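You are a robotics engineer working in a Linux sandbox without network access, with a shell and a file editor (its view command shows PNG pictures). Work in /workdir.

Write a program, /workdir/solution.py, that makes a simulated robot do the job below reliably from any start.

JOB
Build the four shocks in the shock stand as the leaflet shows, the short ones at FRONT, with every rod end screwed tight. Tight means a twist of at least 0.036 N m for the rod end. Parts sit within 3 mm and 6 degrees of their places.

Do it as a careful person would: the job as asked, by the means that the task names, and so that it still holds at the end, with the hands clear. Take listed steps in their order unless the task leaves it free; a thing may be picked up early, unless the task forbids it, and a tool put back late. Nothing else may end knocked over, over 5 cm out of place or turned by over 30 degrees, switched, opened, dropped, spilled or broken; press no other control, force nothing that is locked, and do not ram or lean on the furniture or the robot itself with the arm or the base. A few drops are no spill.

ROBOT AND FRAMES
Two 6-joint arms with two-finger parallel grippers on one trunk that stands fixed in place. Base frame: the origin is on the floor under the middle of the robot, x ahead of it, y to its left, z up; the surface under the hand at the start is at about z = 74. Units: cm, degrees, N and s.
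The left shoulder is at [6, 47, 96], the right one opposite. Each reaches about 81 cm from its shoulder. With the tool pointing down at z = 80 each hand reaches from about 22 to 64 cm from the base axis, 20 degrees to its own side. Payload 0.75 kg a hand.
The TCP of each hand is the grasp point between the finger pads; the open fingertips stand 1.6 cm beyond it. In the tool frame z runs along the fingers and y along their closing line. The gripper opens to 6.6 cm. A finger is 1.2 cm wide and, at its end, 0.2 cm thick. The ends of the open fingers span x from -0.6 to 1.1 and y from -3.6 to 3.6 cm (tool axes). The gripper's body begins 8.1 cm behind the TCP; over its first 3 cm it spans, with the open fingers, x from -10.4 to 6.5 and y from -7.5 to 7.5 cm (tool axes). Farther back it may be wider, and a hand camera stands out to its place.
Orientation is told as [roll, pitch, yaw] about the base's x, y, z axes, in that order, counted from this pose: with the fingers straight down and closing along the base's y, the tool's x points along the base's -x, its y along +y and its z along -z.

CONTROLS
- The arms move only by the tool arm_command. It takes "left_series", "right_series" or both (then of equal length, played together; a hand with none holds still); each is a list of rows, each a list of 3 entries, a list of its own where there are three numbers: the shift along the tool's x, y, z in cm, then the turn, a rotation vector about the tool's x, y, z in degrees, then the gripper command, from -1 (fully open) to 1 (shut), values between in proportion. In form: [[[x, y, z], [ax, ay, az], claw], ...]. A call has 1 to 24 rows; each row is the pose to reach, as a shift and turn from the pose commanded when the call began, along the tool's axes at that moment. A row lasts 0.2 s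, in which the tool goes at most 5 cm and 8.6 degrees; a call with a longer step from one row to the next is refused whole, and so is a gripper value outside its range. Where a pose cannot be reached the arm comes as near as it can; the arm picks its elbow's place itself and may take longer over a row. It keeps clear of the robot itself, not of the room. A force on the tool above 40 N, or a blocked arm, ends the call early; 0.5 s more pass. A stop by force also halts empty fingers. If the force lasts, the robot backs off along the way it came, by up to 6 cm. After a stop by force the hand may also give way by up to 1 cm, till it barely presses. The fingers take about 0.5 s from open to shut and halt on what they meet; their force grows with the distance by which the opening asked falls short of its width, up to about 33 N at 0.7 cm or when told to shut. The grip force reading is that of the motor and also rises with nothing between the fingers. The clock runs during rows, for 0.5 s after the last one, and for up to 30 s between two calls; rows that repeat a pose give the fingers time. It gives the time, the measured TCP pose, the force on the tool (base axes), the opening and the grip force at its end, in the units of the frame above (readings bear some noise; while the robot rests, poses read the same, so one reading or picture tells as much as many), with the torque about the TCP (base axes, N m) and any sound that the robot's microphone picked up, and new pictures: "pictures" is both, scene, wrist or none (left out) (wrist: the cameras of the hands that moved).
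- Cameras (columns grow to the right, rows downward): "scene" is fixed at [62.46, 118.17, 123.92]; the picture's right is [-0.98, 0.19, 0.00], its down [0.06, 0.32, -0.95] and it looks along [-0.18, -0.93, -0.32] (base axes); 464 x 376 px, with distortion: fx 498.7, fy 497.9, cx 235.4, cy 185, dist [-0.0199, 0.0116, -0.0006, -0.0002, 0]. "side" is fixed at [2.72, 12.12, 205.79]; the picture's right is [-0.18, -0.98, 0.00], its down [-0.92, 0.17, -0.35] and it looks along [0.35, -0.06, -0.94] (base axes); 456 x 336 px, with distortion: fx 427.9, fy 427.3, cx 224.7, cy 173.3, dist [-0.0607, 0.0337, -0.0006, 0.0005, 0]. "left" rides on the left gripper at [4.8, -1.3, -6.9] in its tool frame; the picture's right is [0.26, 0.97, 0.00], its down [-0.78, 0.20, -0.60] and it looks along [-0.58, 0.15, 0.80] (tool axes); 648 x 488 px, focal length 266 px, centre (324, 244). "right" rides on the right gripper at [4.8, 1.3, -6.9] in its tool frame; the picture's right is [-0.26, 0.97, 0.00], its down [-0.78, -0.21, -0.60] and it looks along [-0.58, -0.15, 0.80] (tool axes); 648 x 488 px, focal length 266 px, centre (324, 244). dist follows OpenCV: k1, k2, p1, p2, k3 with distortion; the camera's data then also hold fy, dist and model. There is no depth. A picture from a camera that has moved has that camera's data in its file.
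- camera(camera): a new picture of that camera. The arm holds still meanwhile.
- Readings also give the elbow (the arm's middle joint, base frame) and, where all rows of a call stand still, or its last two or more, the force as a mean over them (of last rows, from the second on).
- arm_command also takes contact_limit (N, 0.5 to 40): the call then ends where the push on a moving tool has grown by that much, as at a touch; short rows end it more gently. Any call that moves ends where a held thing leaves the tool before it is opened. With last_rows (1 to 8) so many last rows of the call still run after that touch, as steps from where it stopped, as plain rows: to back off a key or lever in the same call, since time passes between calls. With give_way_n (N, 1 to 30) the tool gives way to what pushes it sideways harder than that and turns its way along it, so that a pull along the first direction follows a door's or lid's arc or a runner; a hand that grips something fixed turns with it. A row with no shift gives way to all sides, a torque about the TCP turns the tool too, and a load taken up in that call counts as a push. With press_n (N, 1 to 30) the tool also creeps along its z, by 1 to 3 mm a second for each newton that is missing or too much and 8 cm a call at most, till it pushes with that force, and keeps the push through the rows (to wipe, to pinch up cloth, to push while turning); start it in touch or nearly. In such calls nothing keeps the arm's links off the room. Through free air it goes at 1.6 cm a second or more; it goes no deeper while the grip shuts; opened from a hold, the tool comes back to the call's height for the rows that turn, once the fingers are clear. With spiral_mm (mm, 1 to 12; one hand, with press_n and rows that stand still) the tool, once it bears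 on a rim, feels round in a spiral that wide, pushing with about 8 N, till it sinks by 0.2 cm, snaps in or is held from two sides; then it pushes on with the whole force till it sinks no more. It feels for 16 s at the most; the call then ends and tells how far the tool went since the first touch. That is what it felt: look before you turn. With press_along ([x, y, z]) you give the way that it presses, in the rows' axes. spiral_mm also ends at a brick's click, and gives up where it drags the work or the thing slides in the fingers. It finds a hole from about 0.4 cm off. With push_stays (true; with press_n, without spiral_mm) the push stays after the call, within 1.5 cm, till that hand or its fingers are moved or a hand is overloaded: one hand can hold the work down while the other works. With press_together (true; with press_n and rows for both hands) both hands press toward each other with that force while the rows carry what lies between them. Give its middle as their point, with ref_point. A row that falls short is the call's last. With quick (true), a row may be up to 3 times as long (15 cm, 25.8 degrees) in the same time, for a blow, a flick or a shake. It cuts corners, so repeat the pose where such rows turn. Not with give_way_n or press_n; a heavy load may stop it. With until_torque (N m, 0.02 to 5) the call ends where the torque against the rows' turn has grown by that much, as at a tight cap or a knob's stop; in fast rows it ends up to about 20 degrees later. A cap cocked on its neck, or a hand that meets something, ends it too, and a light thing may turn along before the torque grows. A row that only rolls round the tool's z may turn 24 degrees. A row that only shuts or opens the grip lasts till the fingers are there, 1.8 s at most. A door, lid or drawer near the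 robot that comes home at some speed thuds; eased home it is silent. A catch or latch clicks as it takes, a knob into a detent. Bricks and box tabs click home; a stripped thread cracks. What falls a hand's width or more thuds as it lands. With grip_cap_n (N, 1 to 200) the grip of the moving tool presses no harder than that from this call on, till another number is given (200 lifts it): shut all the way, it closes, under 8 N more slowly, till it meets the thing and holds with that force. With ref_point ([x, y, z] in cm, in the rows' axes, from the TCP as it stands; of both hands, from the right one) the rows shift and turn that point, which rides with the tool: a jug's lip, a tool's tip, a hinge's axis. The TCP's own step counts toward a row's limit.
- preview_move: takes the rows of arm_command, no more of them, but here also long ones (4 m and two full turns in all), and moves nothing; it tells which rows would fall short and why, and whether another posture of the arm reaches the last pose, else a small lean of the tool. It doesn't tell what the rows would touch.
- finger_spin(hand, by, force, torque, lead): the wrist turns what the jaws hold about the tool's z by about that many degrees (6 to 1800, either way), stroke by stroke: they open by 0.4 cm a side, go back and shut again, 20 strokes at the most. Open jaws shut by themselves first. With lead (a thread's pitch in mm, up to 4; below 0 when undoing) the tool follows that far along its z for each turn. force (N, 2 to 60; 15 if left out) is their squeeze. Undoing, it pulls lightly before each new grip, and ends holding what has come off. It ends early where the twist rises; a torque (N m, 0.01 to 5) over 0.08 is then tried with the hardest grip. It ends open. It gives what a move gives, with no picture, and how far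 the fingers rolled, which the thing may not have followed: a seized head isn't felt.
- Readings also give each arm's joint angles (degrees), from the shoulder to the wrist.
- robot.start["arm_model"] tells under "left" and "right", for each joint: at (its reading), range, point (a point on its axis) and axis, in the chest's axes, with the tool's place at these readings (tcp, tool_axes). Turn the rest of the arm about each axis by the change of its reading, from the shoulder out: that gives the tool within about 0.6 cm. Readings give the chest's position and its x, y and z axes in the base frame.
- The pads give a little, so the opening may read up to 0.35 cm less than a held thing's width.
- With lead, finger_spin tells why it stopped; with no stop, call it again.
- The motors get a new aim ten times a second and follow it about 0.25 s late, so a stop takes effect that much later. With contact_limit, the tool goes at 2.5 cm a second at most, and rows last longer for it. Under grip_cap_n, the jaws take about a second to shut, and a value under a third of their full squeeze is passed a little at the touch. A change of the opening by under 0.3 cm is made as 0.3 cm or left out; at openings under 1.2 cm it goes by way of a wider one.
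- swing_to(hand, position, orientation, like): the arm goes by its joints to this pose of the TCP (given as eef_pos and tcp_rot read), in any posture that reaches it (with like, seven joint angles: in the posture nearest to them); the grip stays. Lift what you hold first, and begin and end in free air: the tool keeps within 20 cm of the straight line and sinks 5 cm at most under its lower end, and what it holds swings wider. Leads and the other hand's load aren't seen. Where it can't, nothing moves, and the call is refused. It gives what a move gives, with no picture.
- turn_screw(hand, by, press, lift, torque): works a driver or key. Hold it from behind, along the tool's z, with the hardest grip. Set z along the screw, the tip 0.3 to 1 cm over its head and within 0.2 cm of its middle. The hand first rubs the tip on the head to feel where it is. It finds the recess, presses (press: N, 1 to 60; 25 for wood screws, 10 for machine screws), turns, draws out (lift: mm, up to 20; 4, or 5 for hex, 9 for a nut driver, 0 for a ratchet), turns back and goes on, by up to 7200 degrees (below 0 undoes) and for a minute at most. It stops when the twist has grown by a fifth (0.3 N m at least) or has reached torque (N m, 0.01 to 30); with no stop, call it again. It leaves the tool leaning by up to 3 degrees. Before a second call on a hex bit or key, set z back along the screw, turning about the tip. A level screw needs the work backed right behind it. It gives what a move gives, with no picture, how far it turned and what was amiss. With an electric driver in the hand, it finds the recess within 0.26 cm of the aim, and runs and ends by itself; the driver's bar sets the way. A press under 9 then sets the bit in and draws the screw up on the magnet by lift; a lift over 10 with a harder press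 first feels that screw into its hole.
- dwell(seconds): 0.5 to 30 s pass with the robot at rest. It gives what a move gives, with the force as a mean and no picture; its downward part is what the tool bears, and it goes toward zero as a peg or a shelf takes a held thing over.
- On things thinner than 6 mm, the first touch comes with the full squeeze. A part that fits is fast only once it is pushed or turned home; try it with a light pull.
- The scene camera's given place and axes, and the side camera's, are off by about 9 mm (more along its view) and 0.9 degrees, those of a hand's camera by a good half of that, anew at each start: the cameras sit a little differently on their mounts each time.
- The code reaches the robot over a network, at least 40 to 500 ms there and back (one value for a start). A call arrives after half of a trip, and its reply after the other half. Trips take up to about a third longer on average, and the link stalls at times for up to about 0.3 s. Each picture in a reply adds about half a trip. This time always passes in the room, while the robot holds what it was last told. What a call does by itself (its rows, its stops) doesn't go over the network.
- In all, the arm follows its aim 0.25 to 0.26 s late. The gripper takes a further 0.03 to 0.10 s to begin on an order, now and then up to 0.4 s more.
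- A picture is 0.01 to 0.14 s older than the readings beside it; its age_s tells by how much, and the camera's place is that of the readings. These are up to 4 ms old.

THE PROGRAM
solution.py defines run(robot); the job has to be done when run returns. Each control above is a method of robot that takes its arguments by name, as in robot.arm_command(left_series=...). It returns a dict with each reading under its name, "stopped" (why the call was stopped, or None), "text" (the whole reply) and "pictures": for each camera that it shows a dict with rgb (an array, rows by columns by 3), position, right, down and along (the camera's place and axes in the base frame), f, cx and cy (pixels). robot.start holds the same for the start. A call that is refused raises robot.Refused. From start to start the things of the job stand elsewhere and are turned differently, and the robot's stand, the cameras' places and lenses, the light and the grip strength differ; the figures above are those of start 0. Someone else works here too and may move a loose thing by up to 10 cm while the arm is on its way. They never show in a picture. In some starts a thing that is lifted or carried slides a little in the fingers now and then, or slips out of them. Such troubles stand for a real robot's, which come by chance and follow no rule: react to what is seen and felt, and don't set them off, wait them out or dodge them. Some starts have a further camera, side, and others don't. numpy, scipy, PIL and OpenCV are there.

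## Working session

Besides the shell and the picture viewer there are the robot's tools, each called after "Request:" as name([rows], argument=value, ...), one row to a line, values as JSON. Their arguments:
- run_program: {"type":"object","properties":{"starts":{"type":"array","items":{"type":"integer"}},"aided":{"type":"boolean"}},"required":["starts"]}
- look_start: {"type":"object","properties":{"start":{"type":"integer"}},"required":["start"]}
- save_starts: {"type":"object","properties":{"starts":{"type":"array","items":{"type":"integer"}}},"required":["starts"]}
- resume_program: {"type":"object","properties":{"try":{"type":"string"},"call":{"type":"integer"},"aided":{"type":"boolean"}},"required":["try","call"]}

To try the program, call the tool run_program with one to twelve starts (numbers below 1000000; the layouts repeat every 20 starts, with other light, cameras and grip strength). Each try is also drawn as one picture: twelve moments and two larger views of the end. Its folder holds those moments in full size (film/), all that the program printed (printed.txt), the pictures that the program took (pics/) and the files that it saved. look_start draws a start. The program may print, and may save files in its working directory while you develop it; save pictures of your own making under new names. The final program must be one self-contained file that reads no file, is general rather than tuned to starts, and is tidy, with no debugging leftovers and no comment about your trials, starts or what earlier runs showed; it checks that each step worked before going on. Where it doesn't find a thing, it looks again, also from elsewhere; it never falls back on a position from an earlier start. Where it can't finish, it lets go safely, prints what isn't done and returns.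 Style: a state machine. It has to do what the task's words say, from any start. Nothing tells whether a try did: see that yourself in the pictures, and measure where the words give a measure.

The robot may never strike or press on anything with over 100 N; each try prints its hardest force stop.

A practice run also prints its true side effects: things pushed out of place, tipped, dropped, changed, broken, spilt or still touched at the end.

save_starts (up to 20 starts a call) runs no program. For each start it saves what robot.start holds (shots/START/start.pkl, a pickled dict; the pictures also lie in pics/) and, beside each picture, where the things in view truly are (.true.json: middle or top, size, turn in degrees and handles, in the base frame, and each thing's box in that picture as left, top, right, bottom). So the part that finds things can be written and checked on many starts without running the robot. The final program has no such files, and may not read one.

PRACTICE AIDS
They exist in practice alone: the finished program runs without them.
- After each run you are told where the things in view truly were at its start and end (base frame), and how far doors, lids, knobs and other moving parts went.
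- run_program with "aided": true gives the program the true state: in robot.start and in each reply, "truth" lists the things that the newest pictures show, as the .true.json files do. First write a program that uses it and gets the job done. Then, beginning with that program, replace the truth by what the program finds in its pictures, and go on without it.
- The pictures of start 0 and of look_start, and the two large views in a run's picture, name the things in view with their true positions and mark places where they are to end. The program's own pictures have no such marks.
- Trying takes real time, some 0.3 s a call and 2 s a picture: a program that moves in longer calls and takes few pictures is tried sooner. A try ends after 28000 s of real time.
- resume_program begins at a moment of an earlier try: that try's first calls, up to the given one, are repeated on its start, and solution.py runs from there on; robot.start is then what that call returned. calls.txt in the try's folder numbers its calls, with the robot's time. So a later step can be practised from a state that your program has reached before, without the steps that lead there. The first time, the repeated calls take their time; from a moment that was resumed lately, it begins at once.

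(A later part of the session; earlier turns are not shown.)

```bash
cd /workdir && cat dev/log.py; ls runs/013_start0; ls runs/013_start0/p | wc -l; tail -3 runs/013_start*/calls.txt
```

```text
# ---- development harness ----
import pickle, traceback, time, sys, os, io
np.set_printoptions(precision=2, suppress=True, linewidth=220)
FILES = {}
class Proxy:
    def __init__(s, robot):
        s._r = robot; s.start = robot.start; s.Refused = robot.Refused; s.n = 0; s.truth = robot.start.get('truth'); s.keep = []
        s.f = open('log.pkl', 'wb'); s.txt = open('log.txt', 'w'); s.t = robot.start.get('t', 0); s._put('start', {}, robot.start)
    def _put(s, name, kw, rep):
        if isinstance(rep, dict):
            s.t = rep.get('t', s.t); s.truth = rep.get('truth') or s.truth
            for c, p in (rep.get('pictures') or {}).items():
                if c in ('left', 'right'):
                    os.makedirs('p', exist_ok=True); f = 'p/%04d_%s.png' % (s.n, c); cv2.imwrite(f, p['rgb'][:, :, ::-1], [cv2.IMWRITE_PNG_COMPRESSION, 1])
                    FILES[id(p['rgb'])] = f; s.keep.append(p['rgb'])
            rep = dict(rep); rep['pictures'] = {c: {k: v for k, v in p.items() if k != 'rgb'} for c, p in (rep.get('pictures') or {}).items()}
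        pickle.dump((s.n, name, kw, rep), s.f); s.f.flush()
    def __getattr__(s, name):
        f = getattr(s._r, name)
        def call(**kw):
            s.n += 1
            try: rep = f(**kw)
            except s.Refused as e:
                s._put(name, kw, str(e)); say('REFUSED', name, e); raise
            s._put(name, kw, rep)
            if rep.get('stopped'): say('stopped:', rep['stopped'])
            return rep
        return call
BOT = None
def say(*a):
    if BOT: print('[%d %.0f]' % (BOT.n, BOT.t), *a, file=BOT.txt, flush=True)
    else: print(*a)
class _P(pickle.Pickler):
    def persistent_id(s, o):
        if o is BOT: return 'robot'
        if isinstance(o, np.ndarray):
            if id(o) in FILES: return 'file:' + FILES[id(o)]
            if o.dtype == bool and o.shape == (488, 648): return ('mask', cv2.imencode('.png', o.astype(np.uint8))[1].tobytes())
        if type(o).__name__ == 'Kind': return 'kind:' + o.name
    def reducer_override(s, o):
        if isinstance(o, type) and globals().get(o.__name__) is o and o.__module__ == Proxy.__module__: return (eval, ('CLASS:' + o.__name__,))
        return NotImplemented
class _U(pickle.Unpickler):
    def persistent_load(s, i):
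        if i == 'robot': return BOT
        if i[0] == 'mask': return cv2.imdecode(np.frombuffer(i[1], np.uint8), 0) > 0
        if i.startswith('kind:'): return [k for k in KINDS if k.name == i[5:]][0]
        f = os.path.join(s.folder, i[5:]); im = cv2.imread(f)[:, :, ::-1].copy(); FILES[id(im)] = f; KEEP.append(im); return im
    def find_class(s, m, n):
        if n == 'eval': return lambda t: globals()[t[6:]]
        return super().find_class(m, n)
KEEP = []
def checkpoint(obj, name):
    os.makedirs('ck', exist_ok=True)
    with open('ck/%04d_%s.pkl' % (BOT.n, name), 'wb') as f: _P(f).dump((BOT.n, obj))
def restore(path):
    u = _U(open(path, 'rb')); u.folder = os.path.dirname(os.path.dirname(os.path.abspath(path))); n, obj = u.load()
    if BOT: BOT.n = n
    return obj
def run(robot):
    global BOT
    BOT = Proxy(robot); t0 = time.time()
    try: experiment(BOT)
    except Exception:
        say(traceback.format_exc()); print(traceback.format_exc()[-600:])
    say('end; real %.0f s, cpu %.0f s' % (time.time() - t0, time.process_time()))
calls.txt
ck
film
film.png
log.pkl
log.txt
moves.pkl
p
pics
printed.txt
solution.py
162tail: option used in invalid context -- 3
```

```bash
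cd /workdir && grep -n "ROUTE\|SETBACK\|CHECK" runs/013_start0/log.txt | cut -c1-230
```

```text
67:[47 101] ROUTE left short damper [ 6.51 18.01 80.45] -> [0.  7.2] the short damper of shock 1 cost 1.3 lean 10 cpu 0.9
100:[69 147] CHECK short damper [-0.01 -0.06  0.1 ] tilt 0.1 sup 0.80 tries 0 ['short damper [ 0.   7.1 81.2] y-88.0 t0']
102:[69 147] ROUTE left short damper [ 6.52 29.02 80.43] -> [0.  2.4] the short damper of shock 2 cost 1.5 lean 20 cpu 0.5
140:[97 210] CHECK short damper [-0.05  0.07  0.01] tilt 0.1 sup 0.72 tries 0 ['short damper [ 0.   2.5 81.2] y-90.0 t0']
142:[97 210] ROUTE left long damper [ 6.51 12.5  81.22] -> [ 0.  -2.4] the long damper of shock 3 cost 1.6 lean 30 cpu 0.3
200:[139 287] CHECK long damper [ 0.05 -0.01  0.07] tilt 0.2 sup 0.78 tries 1 ['long damper [ 0.  -2.4 82. ] y-90.0 t0']
202:[139 287] ROUTE left long damper [ 6.5  23.52 81.21] -> [ 0.  -7.2] the long damper of shock 4 cost 3.1 lean 40 cpu 0.1
241:[167 343] CHECK long damper [-0.03  0.01  0.13] tilt 0.4 sup 0.71 tries 0 ['long damper [ 0.  -7.2 82. ] y-86.0 t0']
243:[167 343] ROUTE left collar [-11.51  22.2   75.3 ] -> [0.  7.2] the collar of shock 1 cost 0.2 lean 10 cpu 1.5
273:[186 385] CHECK collar [ 0.02 -0.03  0.04] tilt 0.4 sup 0.84 tries 0 ['short damper [ 0.   7.2 81.2] y-91.0 t0', 'spring collar [ 0.   7.2 78.7] y-90.0 t0']
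275:[186 385] ROUTE right collar [-11.51  16.44  75.3 ] -> [ 0.  -7.2] the collar of shock 4 cost 1.7 lean 35 cpu 1.4
309:[208 436] CHECK collar [0.04 0.   0.06] tilt 0.2 sup 0.76 tries 0 ['spring collar [ 0.  -7.2 78.7] y-76.0 t0', 'long damper [ 0.  -7.2 82. ] y-87.0 t0']
311:[208 436] ROUTE left collar [-2.39 41.27 74.4 ] -> [0.  2.4] the collar of shock 2 cost 2.3 lean 20 cpu 1.0
347:[233 489] CHECK collar [-0.02 -0.01  0.05] tilt 0.1 sup 0.89 tries 0 ['short damper [-0.1  2.4 81.2] y-89.0 t0', 'spring collar [ 0.   2.3 78.7] y-150.0 t0']
349:[233 489] ROUTE left collar [-10.11  37.52  74.4 ] -> [ 0.  -2.4] the collar of shock 3 cost 2.9 lean 30 cpu 0.6
353:[236 499] SETBACK a collar is not where it was
355:[236 499] ROUTE left collar [-9.99 37.57 74.4 ] -> [ 0.  -2.4] the collar of shock 3 cost 2.9 lean 30 cpu 0.6
387:[257 544] CHECK collar [ 0.02 -0.03  0.11] tilt 0.1 sup 0.81 tries 0 ['spring collar [ 0.  -2.4 78.7] y170.0 t0', 'long damper [ 0.  -2.5 82. ] y-90.0 t0']
389:[257 544] ROUTE right long spring [ -6.22 -25.64  78.7 ] -> [ 0.  -7.2] the long spring of shock 4 cost 0.2 lean 10 cpu 1.0
421:[277 589] CHECK long spring [-0.04  0.06 -0.05] tilt 0.4 sup 0.74 tries 0 ['spring collar [ 0.  -7.2 78.7] y-79.0 t0', 'long spring [-0.1 -7.2 82.9] y90.0 t0', 'long damper [-0.1 -7.3 82. ] y-90.0 t0']
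423:[277 589] ROUTE right long spring [  1.72 -28.53  78.7 ] -> [ 0.  -2.4] the long spring of shock 3 cost 0.8 lean 15 cpu 0.7
454:[296 632] CHECK long spring [ 0.06 -0.05  0.05] tilt 0.8 sup 0.60 tries 0 ['spring collar [ 0.  -2.4 78.7] y171.0 t0', 'long damper [ 0.  -2.4 82. ] y-90.0 t0', 'long spring [ 0.1 -2.5 82.9] y-83.0 t0']
456:[296 632] ROUTE right short spring [ 12.3  -12.67  77.  ] -> [0.  7.2] the short spring of shock 1 cost 1.7 lean 30 cpu 0.7
488:[316 674] CHECK short spring [-0.01 -0.04 -0.04] tilt 0.3 sup 0.88 tries 0 ['short damper [ 0.   7.2 81.2] y-91.0 t0', 'short spring [ 0.   7.2 82.1] y68.0 t0', 'spring collar [ 0.   7.2 78.7] y-90.0 t0']
490:[316 674] ROUTE right short spring [ -7.52 -20.74  77.9 ] -> [0.  2.4] the short spring of shock 2 cost 2.2 lean 20 cpu 0.5
517:[333 708] CHECK short spring [-0.1   0.02 -0.04] tilt 0.6 sup 0.84 tries 0 ['short damper [-0.1  2.4 81.2] y-89.0 t0', 'short spring [-0.1  2.4 82.1] y94.0 t0', 'spring collar [ 0.   2.3 78.7] y-150.0 t0']
519:[333 708] ROUTE left cup [-15.03   3.15  75.35] -> [0.  7.2] the cup of shock 1 cost 0.9 lean 10 cpu 0.7
554:[356 754] CHECK cup [-0.04  0.02 -0.  ] tilt 1.0 sup 0.87 tries 0 ['short damper [ 0.   7.2 81.2] y-91.0 t0', 'short spring [ 0.   7.2 82.1] y68.0 t0', 'spring collar [ 0.   7.2 78.7] y-90.0 t0', 'spring cup [ 0.   7.2 85.1] y
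556:[356 754] ROUTE right cup [ -2.33 -18.68  75.35] -> [ 0.  -7.2] the cup of shock 4 cost 1.0 lean 10 cpu 0.4
590:[378 800] CHECK cup [-0.02  0.02 -0.  ] tilt 2.4 sup 0.73 tries 0 ['spring collar [ 0.  -7.2 78.7] y-79.0 t0', 'long spring [-0.1 -7.2 82.9] y91.0 t0', 'long damper [-0.1 -7.3 82. ] y-90.0 t0', 'spring cup [ 0.  -7.2 86.7] y-7
592:[378 800] ROUTE right cup [ -5.42 -14.38  75.35] -> [ 0.  -2.4] the cup of shock 3 cost 1.4 lean 10 cpu 0.3
622:[396 838] CHECK cup [0.02 0.01 0.01] tilt 1.7 sup 0.71 tries 0 ['spring collar [ 0.  -2.4 78.7] y171.0 t0', 'long damper [ 0.  -2.4 82. ] y-90.0 t0', 'spring cup [ 0.  -2.4 86.7] y32.0 t0', 'long spring [ 0.1 -2.5 82.9] y-83.0
624:[396 838] ROUTE left cup [-11.53   8.75  75.35] -> [0.  2.4] the cup of shock 2 cost 1.5 lean 15 cpu 0.1
668:[424 891] CHECK cup [-0.06  0.01 -0.02] tilt 0.5 sup 0.83 tries 1 ['spring cup [ 0.   2.4 85.1] y-81.0 t0', 'short damper [ 0.   2.4 81.2] y-89.0 t0', 'short spring [-0.1  2.4 82.1] y94.0 t0', 'spring collar [ 0.   2.3 78.7] y
670:[424 891] ROUTE right rod end [-11.51 -23.05  76.2 ] -> [ 0.  -2.4] the rod end of shock 3 cost 0.3 lean 10 cpu 0.7
809:[516 1038] SETBACK a rod end will not go in
813:[517 1042] SETBACK the right arm stopped: stopped in row 18 (right hand): the force on the tool passed its limit at 41 N (the readings are from after the stop); the commanded pose is now the measured one
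822:[522 1051] SETBACK a rod end slipped from the fingers
825:[523 1053] ROUTE right rod end [-11.51 -27.51  76.2 ] -> [ 0.  -7.2] the rod end of shock 4 cost 0.4 lean 5 cpu 0.5
829:[525 1057] SETBACK a rod end is not where it was
831:[525 1057] ROUTE right rod end [-11.52 -27.52  76.2 ] -> [ 0.  -7.2] the rod end of shock 4 cost 0.3 lean 5 cpu 0.6
835:[527 1061] SETBACK a rod end is not where it was
837:[527 1061] ROUTE right rod end [-11.52 -27.51  76.2 ] -> [ 0.  -7.2] the rod end of shock 4 cost 0.3 lean 5 cpu 0.6
973:[616 1196] SETBACK a rod end will not go in
978:[618 1205] SETBACK the right arm stopped: stopped in row 19 (right hand): the force on the tool passed its limit at 41 N (the readings are from after the stop); the commanded pose is now the measured one
```

```bash
cd /workdir && sed -n 670,826p runs/013_start0/log.txt | cut -c1-210 | grep -v "look \|== " | head -120
```

```text
[424 891] ROUTE right rod end [-11.51 -23.05  76.2 ] -> [ 0.  -2.4] the rod end of shock 3 cost 0.3 lean 10 cpu 0.7
[425 898]    move r 14 to [-12.13 -23.67  85.28] miss [-0.04  0.05 -0.08] dq [ 0.01  0.09  0.08  0.27 -0.2  -0.38] F [2.0, 1.4, -1.5] T [-0.05, 0.12, -0.05] op 2.19 0.0 
[426 898]    examine True rod end [-11.52 -23.02  76.2 ] yaw 88 tilt 0.0 [1.   0.94] []
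[427 902]    move r 10 to [-11.55 -23.9   85.28] miss [0.01 0.07 0.06] dq [ 0.07  0.1  -0.31 -0.04  0.42  0.24] F [-0.6, -0.7, -1.1] T [-0.05, 0.11, 0.01] op 2.19 0.0 
[428 902]    examine True rod end [-11.52 -23.01  76.2 ] yaw 89 tilt 0.0 [1.   0.84] []
[429 906]    move r 6 to [-11.53 -23.29  78.73] miss [ 0.07  0.12 -0.  ] dq [ 0.04  0.16 -0.28  0.14  0.11 -0.14] F [-1.8, -0.2, -0.1] T [0.0, -0.11, -0.04] op 2.19 0.1 
[430 907]    move r 1 to [-11.52 -23.28  78.74] miss [-0.02  0.08 -0.  ] dq [-0.01  0.05 -0.04  0.45  0.01 -0.53] F [-0.7, 1.0, -0.7] T [-0.06, 0.09, 0.05] op 2.19 0.2 
[430 907]    settled r [-0.02  0.09 -0.  ] [-0.02  0.3   0.2 ]
[431 908]    move r 1 to [-11.52 -23.28  77.83] miss [-0.05  0.03  0.09] dq [-0.07 -0.14  0.01  0.44  0.25 -0.69] F [-3.9, -1.6, 1.1] T [0.05, -0.07, -0.07] op 2.19 0.0 
[431 908]    settled r [-0.07  0.03  0.09] [-0.15  0.56  0.37]
[432 910]    opening r 0.0 -> 0.57 33.1 
[433 912]    move r 4 to [-11.55 -23.31  80.91] miss [ 0.08  0.03 -0.17] dq [ 0.    0.45 -0.3  -0.11  0.06  0.32] F [2.6, 1.4, -1.9] T [-0.01, 0.14, -0.03] op 0.57 33.0 
[434 917]    move l 17 to [ -5.76  48.9  103.96] miss [-0.06  0.16  0.12] dq [-0.22 -0.22  0.02 -0.09  0.06 -0.66] F [-1.2, -0.4, -1.8] T [0.08, -0.1, -0.08] op 3.69 0.1 
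[436 924]    move r 25 to [-0.19 -2.63 92.11] miss [-0.04  0.16  0.1 ] dq [ 0.13  0.23 -0.6   0.01  0.37  0.03] F [-2.9, -2.2, -2.1] T [0.07, -0.03, 0.0] op 0.57 33.4 
[438 930]    move l 16 to [-1.57  8.52 99.75] miss [-0.21  0.04 -0.24] dq [ 0.11 -0.08  0.47 -0.02 -0.07  0.07] F [-4.3, 2.5, -2.4] T [-0.06, -0.04, 0.08] op 6.57 0.1 
[439 930]    load True mid [ 0.03 -2.3  90.62] yaw 47 tilt 0.2 slid [-0.05 -0.11 -0.04] agree [0.17 0.98 0.51 0.96] ['spring collar [ 0.  -2.4 78.7] y171.0 t0', 'long damper [ 0.  -2.4 82. ] y-90.0 t0', 'spring
[440 932]    move r 1 to [-0.23 -2.53 91.24] miss [-0.04 -0.05  0.17] dq [ 0.01  0.12 -0.57 -0.03  0.81  0.3 ] F [-6.8, -6.6, -2.2] T [0.0, -0.08, 0.05] op 0.57 33.4 
[441 933]    move r 1 to [-0.22 -2.52 91.24] miss [ 0.05  0.01 -0.12] dq [ 0.    0.31 -0.35 -0.1   0.22  0.14] F [7.2, 6.3, 0.9] T [-0.14, 0.04, 0.06] op 0.57 33.2 
[441 933]    settled r [ 0.05 -0.   -0.12] [-1.12  0.95 -0.12]
[442 935]    move r 4 to [-0.27 -2.57 89.93] miss [0.07 0.09 0.75] dq [-0.01 -0.5  -0.45  0.04  0.37  0.01] F [-7.1, -8.1, -0.5] T [0.05, -0.08, -0.01] op 0.57 32.5 
[443 937]    move r 2 to [-0.27 -2.57 91.98] miss [-0.03 -0.12 -0.14] dq [ 0.03 -0.22  0.66 -0.26 -0.38  0.14] F [1.2, 2.2, -0.9] T [-0.09, -0.04, 0.04] op 0.57 32.6 
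[444 938]    move r 1 to [-0.27 -2.57 91.98] miss [-0.   -0.06 -0.09] dq [ 0.02 -0.15  0.44 -0.16 -0.34  0.12] F [4.2, 4.7, -0.3] T [-0.12, 0.01, 0.01] op 0.57 33.1 
[446 938]    load True mid [-0.01 -2.4  90.32] yaw 47 tilt 1.0 slid [-0.06 -0.06 -0.05] agree [0.19 1.   0.53 0.95] ['spring collar [-0.1 -2.5 79.9] y171.0 t1', 'long damper [-0.1 -2.5 83.2] y-90.0 t1', 'spring
[447 941]    move r 1 to [-0.23 -2.59 91.23] miss [-0.01  0.   -0.02] dq [ 0.01  0.06 -0.09 -0.    0.1  -0.05] F [-4.3, -4.6, -2.7] T [0.19, -0.05, 0.02] op 0.57 33.2 
[447 941]    settled r [-0.01 -0.   -0.02] [-1.22  0.9   0.03]
[448 943]    move r 4 to [-0.28 -2.65 89.92] miss [0.05 0.05 0.73] dq [-0.04 -0.74  0.01  0.1  -0.02 -0.2 ] F [-4.0, -3.9, 1.5] T [-0.1, -0.01, -0.01] op 0.57 32.8 
[449 945]    move r 2 to [-0.28 -2.65 91.97] miss [ 0.   -0.03 -0.13] dq [-0.04  0.09  0.07  0.06 -0.05 -0.15] F [-2.7, -2.2, -2.3] T [-0.09, -0.04, 0.03] op 0.57 32.8 
[450 947]    move r 1 to [-0.28 -2.65 91.97] miss [0.15 0.13 0.42] dq [-0.04  0.08 -0.9   0.04  0.46 -0.14] F [-0.1, -0.9, 0.3] T [-0.03, 0.05, 0.07] op 0.57 33.4 
[452 947]    load True mid [ 0.12 -2.31 90.8 ] yaw 47 tilt 0.4 slid [ 0.02 -0.06 -0.04] agree [0.2  1.   0.53 0.88] ['spring collar [ 0.1 -2.3 80.4] y171.0 t0', 'long damper [ 0.1 -2.3 83.7] y-90.0 t0', 'spring
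[453 949]    move r 1 to [-0.13 -2.57 91.24] miss [-0.01  0.   -0.31] dq [ 0.01  0.38 -0.13 -0.02  0.06  0.19] F [-4.5, -4.5, -3.2] T [0.18, -0.21, 0.02] op 0.57 32.8 
[454 951]    move r 1 to [-0.13 -2.56 91.24] miss [-0.01  0.02 -0.27] dq [-0.01  0.31 -0.07  0.09  0.01 -0.05] F [-4.0, -4.9, -3.2] T [0.08, -0.18, -0.02] op 0.57 32.6 
[455 952]    move r 1 to [-0.18 -2.62 91.23] miss [ 0.01 -0.   -0.44] dq [ 0.01  0.46 -0.03 -0.07 -0.1  -0.03] F [8.3, 8.4, -0.9] T [-0.03, 0.11, 0.01] op 0.57 33.4 
[456 954]    move r 1 to [-0.18 -2.61 91.23] miss [-0.01  0.   -0.13] dq [ 0.02  0.14 -0.03 -0.03  0.01  0.3 ] F [4.6, 4.1, 0.5] T [-0.23, 0.17, -0.06] op 0.57 32.8 
[456 954]    settled r [-0.01 -0.01 -0.13] [-0.11  0.1  -0.28]
[457 956]    move r 4 to [-0.16 -2.59 89.94] miss [0.05 0.08 0.72] dq [ 0.01 -0.4  -0.62  0.02  0.61 -0.11] F [-9.5, -9.3, 1.0] T [-0.06, -0.01, -0.02] op 0.57 32.3 
[458 958]    move r 2 to [-0.18 -2.62 91.98] miss [ 0.1   0.09 -0.12] dq [ 0.01  0.5  -0.69 -0.08  0.31  0.09] F [1.4, 1.4, -2.1] T [0.12, -0.03, 0.02] op 0.57 33.0 
[459 959]    move r 1 to [-0.26 -2.62 91.98] miss [ 0.1   0.06 -0.13] dq [-0.04  0.64 -0.96  0.04  0.68 -0.14] F [-0.6, -0.4, -1.1] T [-0.06, 0.11, 0.03] op 0.57 33.0 
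[461 959]    load True mid [ 0.1  -2.32 90.3 ] yaw 47 tilt 1.0 slid [ 0.   -0.05 -0.07] agree [0.19 1.   0.5  0.87] ['spring collar [ 0.1 -2.3 79.9] y171.0 t0', 'long damper [ 0.1 -2.3 83.2] y-90.0 t0', 'spring
[462 962]    move r 1 to [-0.36 -2.65 91.2 ] miss [ 0.1   0.06 -0.42] dq [-0.06  0.7  -0.5   0.06  0.12 -0.16] F [9.0, 8.5, -0.2] T [-0.18, 0.11, -0.02] op 0.57 32.7 
[463 963]    move r 1 to [-0.34 -2.65 91.2 ] miss [-0.01 -0.04 -0.39] dq [-0.    0.41 -0.04 -0.06  0.04  0.15] F [0.4, 0.6, -2.7] T [0.01, -0.15, -0.08] op 0.57 32.9 
[464 965]    move r 1 to [-0.34 -2.65 91.2 ] miss [ 0.11  0.   -0.08] dq [-0.07  0.38 -0.55 -0.02  0.37 -0.28] F [-5.5, -5.8, -1.9] T [0.07, -0.05, 0.06] op 0.57 32.9 
[465 966]    move r 1 to [-0.32 -2.64 91.2 ] miss [0.04 0.04 0.17] dq [ 0.02  0.09 -0.5  -0.07  0.4   0.09] F [1.7, 1.7, 0.2] T [-0.21, 0.06, -0.04] op 0.57 33.8 
[466 968]    move r 1 to [-0.32 -2.63 91.2 ] miss [ 0.04 -0.06 -0.13] dq [-0.04  0.3  -0.34 -0.08  0.38 -0.14] F [-2.4, -2.3, -2.4] T [-0.05, -0.14, 0.0] op 0.57 33.1 
[466 968]    settled r [ 0.04 -0.07 -0.13] [-0.79  0.91  0.17]
[467 970]    move r 4 to [-0.36 -2.65 89.9 ] miss [0.22 0.11 0.76] dq [-0.14 -0.35 -0.74  0.16  0.38 -0.34] F [3.0, 3.6, 3.8] T [-0.24, 0.23, 0.04] op 0.57 33.0 
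[468 972]    move r 2 to [-0.36 -2.65 91.95] miss [0.03 0.   0.03] dq [-0.02  0.06 -0.17 -0.    0.13 -0.07] F [5.3, 5.9, -0.2] T [-0.13, 0.0, 0.03] op 0.57 32.9 
[469 973]    move r 1 to [-0.28 -2.65 91.95] miss [-0.13 -0.08  0.01] dq [ 0.04 -0.08  0.08 -0.    0.36  0.01] F [-4.3, -6.6, -3.2] T [0.11, -0.04, 0.07] op 0.57 32.8 
[471 973]    load True mid [-0.18 -2.56 90.37] yaw 47 tilt 0.9 slid [ 0.09 -0.07 -0.06] agree [0.2  1.   0.5  0.97] ['spring collar [-0.3 -2.6 80. ] y171.0 t1', 'long damper [-0.3 -2.6 83.3] y-90.0 t1', 'spring
[472 976]    move r 1 to [-0.22 -2.5  91.23] miss [ 0.01 -0.06  0.03] dq [-0.03  0.01 -0.1  -0.08  0.24  0.01] F [-6.1, -6.3, -2.9] T [0.16, -0.15, 0.02] op 0.57 33.0 
[473 977]    move r 1 to [-0.22 -2.49 91.23] miss [ 0.01 -0.   -0.01] dq [ 0.02  0.05 -0.07 -0.08  0.06 -0.14] F [-2.9, -2.9, -1.8] T [0.15, -0.1, 0.06] op 0.57 32.7 
[473 977]    settled r [ 0.01 -0.01 -0.01] [-0.46  0.51  0.2 ]
[474 979]    move r 4 to [-0.25 -2.51 89.93] miss [0.17 0.08 0.71] dq [-0.05 -0.32 -0.72 -0.07  0.5   0.17] F [1.5, 1.9, 3.3] T [-0.26, 0.22, -0.09] op 0.57 32.3 
[475 981]    move r 2 to [-0.25 -2.51 91.98] miss [0.02 0.14 0.04] dq [ 0.1   0.26 -0.54 -0.06  0.27  0.17] F [5.5, 5.8, -0.2] T [-0.13, 0.04, -0.02] op 0.57 32.8 
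[476 983]    move r 1 to [-0.25 -2.59 91.98] miss [ 0.    0.14 -0.04] dq [ 0.06  0.36 -0.59  0.09  0.32  0.16] F [0.0, 1.3, -0.8] T [-0.02, -0.03, -0.05] op 0.57 33.2 
[478 983]    load True mid [-0.01 -2.25 90.37] yaw 47 tilt 0.6 slid [ 0.11 -0.06 -0.07] agree [0.21 1.   0.49 1.  ] ['spring collar [-0.2 -2.3 80. ] y170.0 t1', 'long damper [-0.1 -2.3 83.3] y-90.0 t1', 'spring
[479 985]    move r 1 to [-0.21 -2.62 91.23] miss [0.08 0.1  0.66] dq [-0.01 -0.28 -0.71  0.04  0.53 -0.  ] F [-2.3, -2.3, 2.2] T [0.04, 0.18, 0.01] op 0.57 33.6 
[480 987]    move r 1 to [-0.25 -2.68 91.22] miss [0.13 0.06 0.06] dq [-0.09  0.13 -0.32  0.1  -0.02 -0.15] F [0.5, 1.0, -1.7] T [0.17, -0.12, -0.05] op 0.57 33.1 
[481 988]    move r 1 to [-0.23 -2.68 91.22] miss [0.06 0.01 0.16] dq [ 0.01 -0.01 -0.29 -0.15  0.23 -0.  ] F [-5.6, -5.8, -1.6] T [0.09, -0.02, -0.03] op 0.57 32.8 
[482 990]    move r 1 to [-0.23 -2.68 91.22] miss [0.13 0.05 0.08] dq [-0.12  0.37 -0.84  0.19  0.59 -0.08] F [-5.9, -6.2, -2.6] T [0.17, -0.13, -0.02] op 0.57 33.1 
[483 991]    move r 1 to [-0.2  -2.67 91.22] miss [0.12 0.05 0.33] dq [-0.08  0.13 -0.86  0.11  0.68 -0.26] F [-7.7, -7.7, -2.6] T [0.03, -0.18, -0.05] op 0.57 32.9 
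[483 991]    settled r [0.12 0.06 0.33] [-0.2   0.88  0.27]
[484 993]    move r 4 to [-0.25 -2.68 89.92] miss [0.19 0.18 0.73] dq [-0.02 -0.29 -0.78  0.01  0.34  0.04] F [5.6, 6.5, 6.5] T [-0.25, 0.25, -0.03] op 0.57 33.0 
[485 995]    move r 2 to [-0.25 -2.68 91.97] miss [ 0.01  0.03 -0.05] dq [-0.02 -0.01  0.12  0.11 -0.25 -0.15] F [5.1, 5.2, 0.1] T [-0.1, -0.01, 0.0] op 0.57 32.9 
[486 996]    move r 1 to [-0.25 -2.6  91.97] miss [0.04 0.05 0.15] dq [-0.01  0.02 -0.32  0.05  0.21 -0.11] F [1.1, 0.4, 0.1] T [-0.16, 0.03, 0.0] op 0.57 33.2 
[488 996]    load True mid [ 0.01 -2.37 90.58] yaw 47 tilt 0.7 slid [ 0.15 -0.05 -0.12] agree [0.22 1.   0.48 1.  ] ['spring collar [-0.2 -2.5 80.2] y171.0 t1', 'long damper [-0.1 -2.5 83.5] y-90.0 t1', 'spring
[489 999]    move r 1 to [-0.1  -2.48 91.18] miss [0.08 0.11 0.67] dq [-0.04 -0.41 -0.46  0.15  0.24  0.07] F [3.2, 3.2, 1.3] T [-0.04, 0.13, -0.01] op 0.57 32.8 
[490 1001]    move r 1 to [-0.09 -2.47 91.19] miss [0.08 0.05 0.16] dq [ 0.01  0.17 -0.61 -0.11  0.44  0.04] F [1.7, 1.2, -0.7] T [-0.07, 0.05, 0.04] op 0.57 32.7 
[491 1002]    move r 1 to [-0.13 -2.52 91.18] miss [ 0.02  0.05 -0.08] dq [ 0.04  0.19 -0.2  -0.06  0.05  0.06] F [4.7, 5.6, -1.0] T [-0.12, 0.0, -0.02] op 0.57 32.9 
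[491 1002]    settled r [ 0.02  0.05 -0.08] [-0.06 -0.   -0.01]
[492 1004]    move r 4 to [-0.11 -2.49 89.89] miss [0.09 0.09 0.77] dq [-0.   -0.51 -0.48 -0.01  0.38 -0.  ] F [-5.7, -6.4, 1.1] T [0.0, -0.08, -0.01] op 0.57 33.5 
[493 1006]    move r 2 to [-0.13 -2.52 91.93] miss [ 0.12  0.06 -0.17] dq [-0.06  0.49 -0.57  0.04  0.24  0.05] F [3.9, 5.0, -1.5] T [0.08, 0.06, -0.01] op 0.57 32.7 
[494 1008]    move r 1 to [-0.23 -2.6  91.93] miss [ 0.21  0.09 -0.22] dq [-0.08  0.78 -1.02 -0.03  0.49 -0.05] F [4.8, 4.7, -1.8] T [-0.02, -0.07, 0.01] op 0.57 33.4 
[496 1008]    load True mid [ 0.19 -2.29 90.15] yaw 47 tilt 0.9 slid [ 0.16 -0.01 -0.09] agree [0.22 1.   0.49 0.92] ['spring collar [ 0.  -2.4 79.8] y171.0 t1', 'long damper [ 0.1 -2.3 83.1] y-90.0 t1', 'sprin
[497 1010]    move r 1 to [-0.32 -2.73 91.21] miss [ 0.11  0.02 -0.03] dq [-0.1   0.29 -0.48  0.09  0.3   0.  ] F [0.0, -0.3, -1.3] T [0.08, -0.02, -0.01] op 0.57 32.8 
[498 1012]    move r 1 to [-0.31 -2.72 91.21] miss [-0.02 -0.03  0.07] dq [-0.03  0.02 -0.21  0.08  0.36 -0.25] F [-2.9, -1.6, -1.6] T [-0.07, -0.06, -0.09] op 0.57 33.3 
[498 1012]    settled r [-0.02 -0.03  0.07] [-0.18  0.47  0.25]
[499 1014]    move r 4 to [-0.28 -2.7  89.91] miss [0.1  0.12 0.73] dq [-0.   -0.42 -0.58  0.04  0.42  0.06] F [-8.9, -8.7, 0.5] T [-0.03, -0.11, -0.03] op 0.57 32.6 
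[500 1016]    move r 2 to [-0.32 -2.73 91.96] miss [ 0.05 -0.02 -0.01] dq [-0.08  0.17 -0.3   0.09  0.29 -0.18] F [-2.8, -1.9, -1.1] T [-0.05, -0.02, 0.0] op 0.57 33.2 
[501 1017]    move r 1 to [-0.22 -2.65 91.96] miss [ 0.03 -0.03 -0.08] dq [-0.04  0.38 -0.58  0.    0.65 -0.12] F [2.4, 2.3, -0.9] T [-0.06, 0.01, 0.0] op 0.57 33.2 
[503 1017]    load True mid [ 0.13 -2.35 90.32] yaw 47 tilt 0.7 slid [ 0.04 -0.03 -0.06] agree [0.22 1.   0.53 0.88] ['spring collar [ 0.  -2.3 80. ] y171.0 t0', 'long damper [ 0.1 -2.3 83.3] y-90.0 t0', 'sprin
[504 1020]    move r 1 to [-0.37 -2.62 91.21] miss [ 0.09 -0.03  0.16] dq [-0.07 -0.16  0.02 -0.04 -0.09 -0.24] F [1.2, -0.2, -1.2] T [0.01, -0.21, -0.01] op 0.57 33.0 
[505 1022]    move r 1 to [-0.43 -2.66 91.2 ] miss [ 0.06 -0.06 -0.22] dq [-0.09  0.21  0.03  0.01 -0.07  0.06] F [-0.4, 0.1, -2.6] T [0.05, -0.04, 0.09] op 0.57 33.4 
[506 1023]    move r 1 to [-0.42 -2.67 91.2 ] miss [ 0.02 -0.07 -0.14] dq [-0.03  0.2  -0.14 -0.1   0.25 -0.03] F [1.6, 0.6, -1.8] T [0.07, -0.13, -0.02] op 0.57 33.2 
[507 1024]    move r 1 to [-0.42 -2.66 91.2 ] miss [-0.   -0.   -0.06] dq [ 0.02  0.11 -0.1  -0.07  0.11  0.06] F [-3.0, -3.1, -3.2] T [-0.08, -0.04, -0.01] op 0.57 33.3 
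[507 1024]    settled r [-0.01 -0.01 -0.06] [0.   0.27 0.04]
[508 1026]    move r 4 to [-0.4  -2.64 89.91] miss [0.17 0.12 0.73] dq [-0.05 -0.47 -0.45  0.04  0.11 -0.02] F [3.6, 3.1, 4.8] T [-0.16, 0.16, -0.03] op 0.57 32.1 
[509 1028]    move r 2 to [-0.43 -2.66 91.95] miss [ 0.13  0.15 -0.02] dq [-0.04  0.36 -0.56  0.16  0.02  0.06] F [1.8, 3.3, 0.1] T [-0.06, -0.06, -0.03] op 0.57 32.8 
[510 1030]    move r 1 to [-0.33 -2.74 91.95] miss [ 0.07 -0.09 -0.18] dq [-0.12  0.3  -0.25  0.01  0.32  0.04] F [-5.9, -5.6, -2.8] T [0.08, -0.05, 0.01] op 0.57 33.1 
[512 1030]    load True mid [ 0.02 -2.59 90.21] yaw 47 tilt 0.6 slid [ 0.14 -0.06 -0.08] agree [0.22 1.   0.49 1.  ] ['spring collar [-0.1 -2.6 79.9] y170.0 t1', 'long damper [ 0.  -2.6 83.2] y-90.0 t1', 'sprin
[513 1032]    move r 1 to [-0.17 -2.71 91.21] miss [-0.06  0.05 -0.26] dq [ 0.02  0.46 -0.39  0.2   0.4  -0.13] F [-4.5, -4.7, -3.4] T [0.22, -0.15, 0.01] op 0.57 33.4 
[514 1034]    move r 1 to [-0.16 -2.7  91.21] miss [ 0.01  0.05 -0.16] dq [ 0.    0.28 -0.21  0.07  0.08  0.07] F [-3.0, -2.8, -2.5] T [0.2, -0.07, 0.01] op 0.57 32.9 
[514 1034]    settled r [ 0.    0.04 -0.16] [-0.72  0.76 -0.08]
[515 1036]    move r 4 to [-0.19 -2.73 89.91] miss [0.06 0.09 0.72] dq [ 0.   -0.51 -0.39  0.06  0.35 -0.31] F [1.2, 1.5, 3.3] T [-0.26, 0.24, -0.02] op 0.57 33.2 
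[516 1038]    move r 2 to [-0.19 -2.73 91.96] miss [-0.04 -0.02 -0.16] dq [-0.02  0.15  0.    0.14  0.1  -0.06] F [1.6, 2.5, -1.5] T [0.01, -0.05, -0.05] op 0.57 33.0 
[516 1038] SETBACK a rod end will not go in
[517 1042] stopped: stopped in row 18 (right hand): the force on the tool passed its limit at 41 N (the readings are from after the stop); the commanded pose is now the measured one
[517 1042] SETBACK the right arm stopped: stopped in row 18 (right hand): the force on the tool passed its limit at 41 N (the readings are from after the stop); the commanded pose is now the measured one
[519 1047]    move r 9 to [-8.46 -4.28 80.26] miss [-0.02 -0.    0.23] dq [-0.   -0.26 -0.07  0.07  0.37  0.12] F [1.0, 0.8, -2.0] T [-0.02, -0.08, 0.08] op 0.57 32.7 
[521 1051]    move l 11 to [-11.21   6.45  88.2 ] miss [-0.12  0.08 -0.3 ] dq [-0.03  0.25  0.21  0.62  0.12 -0.83] F [-2.1, 0.7, 0.6] T [0.04, 0.12, -0.05] op 6.57 0.1 
[522 1051]    load False mid [-8.36 -4.27 78.75] yaw 53 tilt 0.1 slid [ 0.48 -0.11  0.03] agree [0.35 0.43 0.5  0.09] []
[522 1051] SETBACK a rod end slipped from the fingers
[523 1053]    opening r 3.3 -> 3.27 0.1 
[523 1053] ROUTE right rod end [-11.51 -27.51  76.2 ] -> [ 0.  -7.2] the rod end of shock 4 cost 0.4 lean 5 cpu 0.5
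```

```bash
cd /workdir && grep -n "ROUTE\|SETBACK\|CHECK" runs/013_start5/log.txt | cut -c1-150 | tail -22; grep -n "missed a cup" runs/013_start5/log.txt | head -1
```

```text
480:[304 581] ROUTE right short spring [-9.53 -9.11 77.9 ] -> [0.  2.4] the short spring of shock 2 cost 1.1 lean 15 cpu 0.2
510:[322 614] CHECK short spring [-0.02  0.07 -0.07] tilt 0.3 sup 0.84 tries 0 ['spring collar [ 0.   2.4 78.7] y-101.0 t0', 'short damper [ 0.   2.4 
512:[322 614] ROUTE right cup [ -6.12 -19.08  75.35] -> [ 0.  -2.4] the cup of shock 3 cost 1.2 lean 0 cpu 1.1
540:[338 644] CHECK cup [-0.01  0.03  0.02] tilt 1.3 sup 0.68 tries 0 ['spring collar [ 0.  -2.4 78.7] y-60.0 t0', 'long damper [ 0.  -2.4 82. ] y-84.
542:[338 644] ROUTE left cup [-14.25   8.35  75.35] -> [0.  7.2] the cup of shock 1 cost 1.5 lean 20 cpu 0.8
627:[392 722] CHECK cup [ 0.16 -0.13 -0.04] tilt 1.1 sup 0.89 tries 0 ['spring cup [-8.   7.8 75.3] y79.0 t0']
629:[392 722] ROUTE right cup [-15.33 -20.78  75.35] -> [ 0.  -7.2] the cup of shock 4 cost 1.9 lean -15 cpu 0.9
641:[399 738] SETBACK the fingers missed a cup
645:[401 740] ROUTE right cup [ -7.56 -14.19  75.35] -> [0.  2.4] the cup of shock 2 cost 1.9 lean 10 cpu 0.8
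678:[422 779] CHECK cup [-0.04  0.01  0.02] tilt 1.8 sup 0.84 tries 0 ['spring collar [ 0.   2.4 78.7] y-101.0 t0', 'short damper [ 0.   2.4 81.2] y-8
680:[422 779] ROUTE right cup [-15.32 -20.78  75.35] -> [ 0.  -7.2] the cup of shock 4 cost 2.0 lean -10 cpu 0.5
693:[429 794] SETBACK the fingers missed a cup
697:[431 797] ROUTE left cup [-8.04  7.88 75.31] -> [0.  7.2] the cup of shock 1 cost 1.6 lean 20 cpu 0.5
709:[437 808] SETBACK the fingers missed a cup
713:[439 811] ROUTE right cup [-15.33 -20.79  75.35] -> [ 0.  -7.2] the cup of shock 4 cost 2.0 lean -10 cpu 0.5
717:[441 813] SETBACK a cup is not where it was
719:[441 813] ROUTE right cup [-14.91 -19.75  75.35] -> [ 0.  -7.2] the cup of shock 4 cost 1.4 lean -10 cpu 0.4
730:[446 821] SETBACK the fingers missed a cup
734:[448 824] ROUTE right cup [-14.91 -19.75  75.35] -> [ 0.  -7.2] the cup of shock 4 cost 1.4 lean -10 cpu 0.4
746:[454 832] SETBACK the fingers missed a cup
750:[456 835] ROUTE right cup [-14.83 -19.33  75.35] -> [ 0.  -7.2] the cup of shock 4 cost 1.3 lean -10 cpu 0.4
762:[462 844] SETBACK the fingers missed a cup
641:[399 738] SETBACK the fingers missed a cup
```

```bash
cd /workdir && for s in 5 2; do grep -B9 "fingers missed" runs/013_start$s/log.txt | grep -v "== \|look " | cut -c1-200 | grep "examine\|opening\|settled\|SETB" | head -24; echo; done
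```

```text
[395 731]    examine True cup [-15.32 -20.78  75.35] yaw 6 tilt 0.0 [1.   0.96] ['spring cup [-15.3 -20.8  75.3] y-139.0 t0']
[397 735]    settled r [ 0.02 -0.   -0.04] [-0.07  0.14 -0.02]
[398 736]    settled r [-0.02 -0.07 -0.04] [-0.24  0.34  0.16]
[399 738]    opening r 0.0 -> 0.0 26.1 
[399 738] SETBACK the fingers missed a cup
[424 786]    examine True cup [-15.33 -20.79  75.35] yaw 9 tilt 0.0 [1.   0.95] ['spring cup [-15.3 -20.8  75.3] y-139.0 t0']
[427 792]    settled r [ 0.   -0.09 -0.07] [-0.17  0.17 -0.05]
[428 793]    settled r [-0.02 -0.01 -0.09] [-0.03  0.28 -0.01]
[429 794]    opening r 0.0 -> 0.0 24.7 
[429 794] SETBACK the fingers missed a cup
[433 802]    examine True cup [-8.04  7.85 75.31] yaw 13 tilt 1.1 [1.   0.82] ['spring cup [-8.   7.8 75.3] y79.0 t0']
[435 806]    settled l [-0.07  0.02 -0.  ] [ 0.01  0.03 -0.13]
[436 807]    settled l [ 0.02 -0.01  0.09] [-0.21 -0.08  0.24]
[437 808]    opening l 0.0 -> 0.0 25.2 
[437 808] SETBACK the fingers missed a cup
[443 816]    examine True cup [-14.91 -19.75  75.35] yaw 1 tilt 0.0 [1.   0.98] ['spring cup [-14.9 -19.8  75.3] y-125.0 t0']
[444 818]    settled r [ 0.04 -0.03 -0.03] [-0.1  -0.03  0.33]
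[445 820]    settled r [-0.01  0.02  0.01] [-0.    0.15  0.05]
[446 821]    opening r 0.0 -> 0.0 25.4 
[446 821] SETBACK the fingers missed a cup
[450 826]    examine True cup [-14.83 -19.33  75.35] yaw 4 tilt 0.0 [1.   0.96] ['spring cup [-14.8 -19.3  75.3] y-128.0 t0']
[452 830]    settled r [-0.01 -0.02 -0.02] [-0.22  0.43 -0.06]
[453 831]    settled r [-0.08  0.01 -0.07] [-0.2   0.71 -0.12]
[454 832]    opening r 0.0 -> 0.0 24.2 

[185 357]    examine True collar [-11.53  16.42  75.3 ] yaw 15 tilt 0.0 [1.   0.86] ['spring collar [-11.5  16.4  75.3] y-90.0 t0']
[187 361]    settled r [-0.01  0.02 -0.03] [-0.07  0.14  0.12]
[188 363]    settled r [-0.08 -0.09 -0.06] [-0.49  0.48  0.01]
[189 364]    opening r 0.0 -> 0.0 20.7 
[189 364] SETBACK the fingers missed a collar
[420 803]    settled r [-0.49  0.11  3.63] [ 0.4  -0.15  0.09]
[423 806]    settled r [-0.48  0.13  4.56] [ 0.56 -0.19 -0.14]
[424 807]    opening r 0.0 -> 0.0 21.4 
[424 807] SETBACK the fingers missed a cup
[433 819]    settled r [-0.56  0.07  3.68] [ 0.06  0.1  -0.35]
[436 821]    settled r [-0.54  0.11  4.59] [ 0.11  0.09 -0.33]
[437 822]    opening r 0.0 -> 0.0 20.5 
[437 822] SETBACK the fingers missed a cup
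[446 835]    settled r [-0.66 -0.04  3.77] [0.23 0.02 0.07]
[449 838]    settled r [-0.46  0.07  4.71] [ 0.38 -0.05 -0.26]
[450 839]    opening r 0.0 -> 0.0 21.2 
[450 839] SETBACK the fingers missed a cup
[459 851]    settled r [-0.75  0.05  3.94] [0.3  0.45 0.06]
[462 854]    settled r [-0.25  0.04  4.92] [-0.    0.31 -0.22]
[463 856]    opening r 0.0 -> 0.0 22.3 
[463 856] SETBACK the fingers missed a cup
[472 867]    settled r [-0.71  0.07  4.  ] [ 0.37 -0.07 -0.04]
[475 871]    settled r [-0.71  0.07  4.88] [ 0.53  0.06 -0.42]
[476 872]    opening r 0.0 -> 0.0 21.9 
```

```bash
cd /workdir && sed -n '/^\[41[0-9] /,/^\[426 /p' runs/013_start2/log.txt | cut -c1-220; echo; sed -n 542,645p runs/013_start5/log.txt | cut -c1-200 | grep -v "move\|== \|look"
```

```text
[410 785]    opening r 3.7 -> 3.68 0.2 
[411 787]    move r 3 to [-0.32  6.95 89.6 ] miss [ 0.05  0.03 -0.19] dq [-0.    0.22 -0.01 -0.03 -0.23 -0.06] F [3.3, 2.3, -0.5] T [0.01, -0.06, -0.01] op 3.68 0.0 
[411 787] == check
[412 787]    look l True 128 0.67 [ 0.   -0.    0.01 -0.01  0.   -0.01]
[413 787]    look r True 123 0.79 [ 0.01 -0.02 -0.01 -0.02 -0.01 -0.  ]
[413 787] CHECK cup [-0.01  0.04 -0.01] tilt 0.9 sup 0.59 tries 0 ['short damper [ 0.   7.2 81.2] y-86.0 t0', 'spring collar [ 0.   7.2 78.7] y-101.0 t0', 'short spring [ 0.1  7.3 82.1] y-26.0 t0', 'spring cup [ 0.   7.2
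[413 787] == choose
[413 787] ROUTE right cup [-16.74  -1.5   74.99] -> [0.  2.4] the cup of shock 2 cost 3.9 lean 10 cpu 0.3
[413 787] == approach
[415 798]    move r 37 to [-19.39  -1.64  83.18] miss [-0.02  0.24  0.17] dq [ 0.27 -0.19 -0.13 -0.18  0.02  0.06] F [-1.2, 1.0, 2.3] T [-0.08, 0.02, 0.0] op 4.28 0.0 
[416 798]    look r False 0 0.00 [0. 0. 0. 0. 0. 0.]
[416 798]    examine True cup [-16.74  -1.48  74.95] yaw -175 tilt 42.5 [1.   0.93] ['spring cup [-16.7  -1.5  74.9] y78.0 t40']
[416 798] == pick
[417 800]    move r 6 to [-17.5   -1.52  77.09] miss [-0.8   0.06  3.79] dq [  1.47  -8.21   1.08  14.2    2.05 -15.18] F [-4.3, -3.8, 3.5] T [-0.04, -0.02, -0.01] op 4.28 0.1 
[418 801]    move r 1 to [-17.5   -1.52  77.09] miss [-0.48  0.09  3.62] dq [  0.83  -7.72   0.75  13.59   1.51 -14.36] F [0.9, -0.2, -0.5] T [0.05, 0.06, 0.11] op 4.28 0.1 
[419 802]    move r 1 to [-17.96  -1.5   76.89] miss [-0.03  0.08  3.82] dq [  0.03  -7.94  -0.01  15.85   1.28 -17.39] F [0.9, -0.9, 0.2] T [0.06, 0.07, 0.08] op 4.28 0.1 
[420 803]    move r 1 to [-17.96  -1.49  76.89] miss [-0.03  0.08  3.82] dq [  0.    -7.95   0.    15.85   1.22 -17.42] F [0.0, -0.3, -0.5] T [0.02, 0.08, 0.01] op 4.28 0.1 
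[420 803]    settled r [-0.49  0.11  3.63] [ 0.4  -0.15  0.09]
[421 804]    move r 1 to [-18.17  -1.54  75.91] miss [0.18 0.13 4.82] dq [  0.01  -9.8    0.01  18.92   1.74 -20.94] F [-0.1, 0.0, 0.5] T [0.01, 0.07, 0.05] op 4.28 0.0 
[422 805]    move r 1 to [-18.17  -1.54  75.91] miss [0.19 0.14 4.83] dq [  0.02  -9.79  -0.02  18.94   1.78 -20.69] F [0.5, 0.3, -2.4] T [0.1, 0.07, 0.03] op 4.28 0.1 
[423 806]    move r 1 to [-18.17  -1.55  75.91] miss [0.19 0.15 4.83] dq [  0.    -9.82   0.    18.85   1.73 -20.62] F [0.1, -0.5, -2.6] T [0.09, 0.07, -0.02] op 4.28 0.0 
[423 806]    settled r [-0.48  0.13  4.56] [ 0.56 -0.19 -0.14]
[424 807]    opening r 0.0 -> 0.0 21.4 
[424 807] SETBACK the fingers missed a cup
[425 808]    opening r 4.3 -> 4.34 0.0 
[426 811]    move r 4 to [-18.1   -1.62  84.67] miss [0.11 0.03 4.78] dq [ -0.03  -7.59  -2.87  11.21   6.66 -13.67] F [-1.4, -2.2, -1.4] T [0.05, -0.02, 0.04] op 4.34 0.1 

[338 644] ROUTE left cup [-14.25   8.35  75.35] -> [0.  7.2] the cup of shock 1 cost 1.5 lean 20 cpu 0.8
[340 649]    examine True cup [-14.26   8.35  75.35] yaw 8 tilt 0.0 [1.   0.87] ['spring cup [-14.2   8.3  75.3] y72.0 t0']
[342 653]    settled l [-0.06 -0.04 -0.13] [-0.19  0.05 -0.36]
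[343 655]    settled l [ 0.03  0.05 -0.01] [-0.02 -0.17 -0.12]
[344 656]    opening l 0.0 -> 2.52 32.5 
[350 672]    load True mid [-0.24  7.38 87.79] yaw 19 tilt 0.3 slid [ 0.19 -0.06  0.13] agree [0.63 0.5  0.41 0.32] ['short damper [-0.1  7.1 81.2] y-90.0 t0', 'short spring [-0.1  7.1 82.1] y-54.0 t0
[351 674]    settled l [ 0.04 -0.01  0.15] [-0.4  -0.78  0.08]
[356 678]    load True mid [-0.13  7.21 87.78] yaw 19 tilt 1.2 slid [ 0.34 -0.06  0.33] agree [0.7  0.57 0.41 0.28] ['short damper [-0.1  7.1 81.2] y-90.0 t0', 'short spring [-0.1  7.1 82.1] y-54.0 t0
[361 686]    settled l [-0.    0.01 -0.06] [-0.78 -0.91 -0.01]
[366 690]    load True mid [-0.15  7.23 88.02] yaw 19 tilt 2.1 slid [ 0.33 -0.08  0.19] agree [0.67 0.6  0.39 0.4 ] ['short damper [ 0.   7.1 81.2] y-90.0 t0', 'short spring [ 0.   7.1 82.1] y-54.0 t0
[368 693]    settled l [0.01 0.05 0.02] [-0.02 -0.41 -0.  ]
[373 698]    load True mid [-0.07  7.32 88.02] yaw 19 tilt 0.9 slid [ 0.31 -0.09  0.19] agree [0.66 0.64 0.37 0.44] ['short damper [ 0.   7.1 81.2] y-90.0 t0', 'short spring [ 0.   7.1 82.1] y-54.0 t0
[375 701]    settled l [0.05 0.02 0.08] [-0.48 -0.45 -0.01]
[381 707]    load True mid [ 0.01  7.18 88.  ] yaw 19 tilt 1.6 slid [ 0.3  -0.09  0.18] agree [0.64 0.67 0.39 0.47] ['short damper [ 0.   7.1 81.2] y-90.0 t0', 'short spring [ 0.   7.1 82.1] y-54.0 t0
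[385 715]    load True mid [-8.1   7.82 77.95] yaw 13 tilt 2.0 slid [0.22 0.01 0.23] agree [0.64 1.   0.49 0.42] ['spring cup [-7.9  7.7 77.9] y79.0 t7']
[387 718]    settled l [ 0.04 -0.09  0.06] [-0.12 -0.38  0.07]
[389 721]    opening l 3.7 -> 3.72 0.0 
[392 722] CHECK cup [ 0.16 -0.13 -0.04] tilt 1.1 sup 0.89 tries 0 ['spring cup [-8.   7.8 75.3] y79.0 t0']
[392 722] ROUTE right cup [-15.33 -20.78  75.35] -> [ 0.  -7.2] the cup of shock 4 cost 1.9 lean -15 cpu 0.9
[395 731]    examine True cup [-15.32 -20.78  75.35] yaw 6 tilt 0.0 [1.   0.96] ['spring cup [-15.3 -20.8  75.3] y-139.0 t0']
[397 735]    settled r [ 0.02 -0.   -0.04] [-0.07  0.14 -0.02]
[398 736]    settled r [-0.02 -0.07 -0.04] [-0.24  0.34  0.16]
[399 738]    opening r 0.0 -> 0.0 26.1 
[399 738] SETBACK the fingers missed a cup
[400 739]    opening r 4.3 -> 4.32 0.1 
[401 740] ROUTE right cup [ -7.56 -14.19  75.35] -> [0.  2.4] the cup of shock 2 cost 1.9 lean 10 cpu 0.8
```

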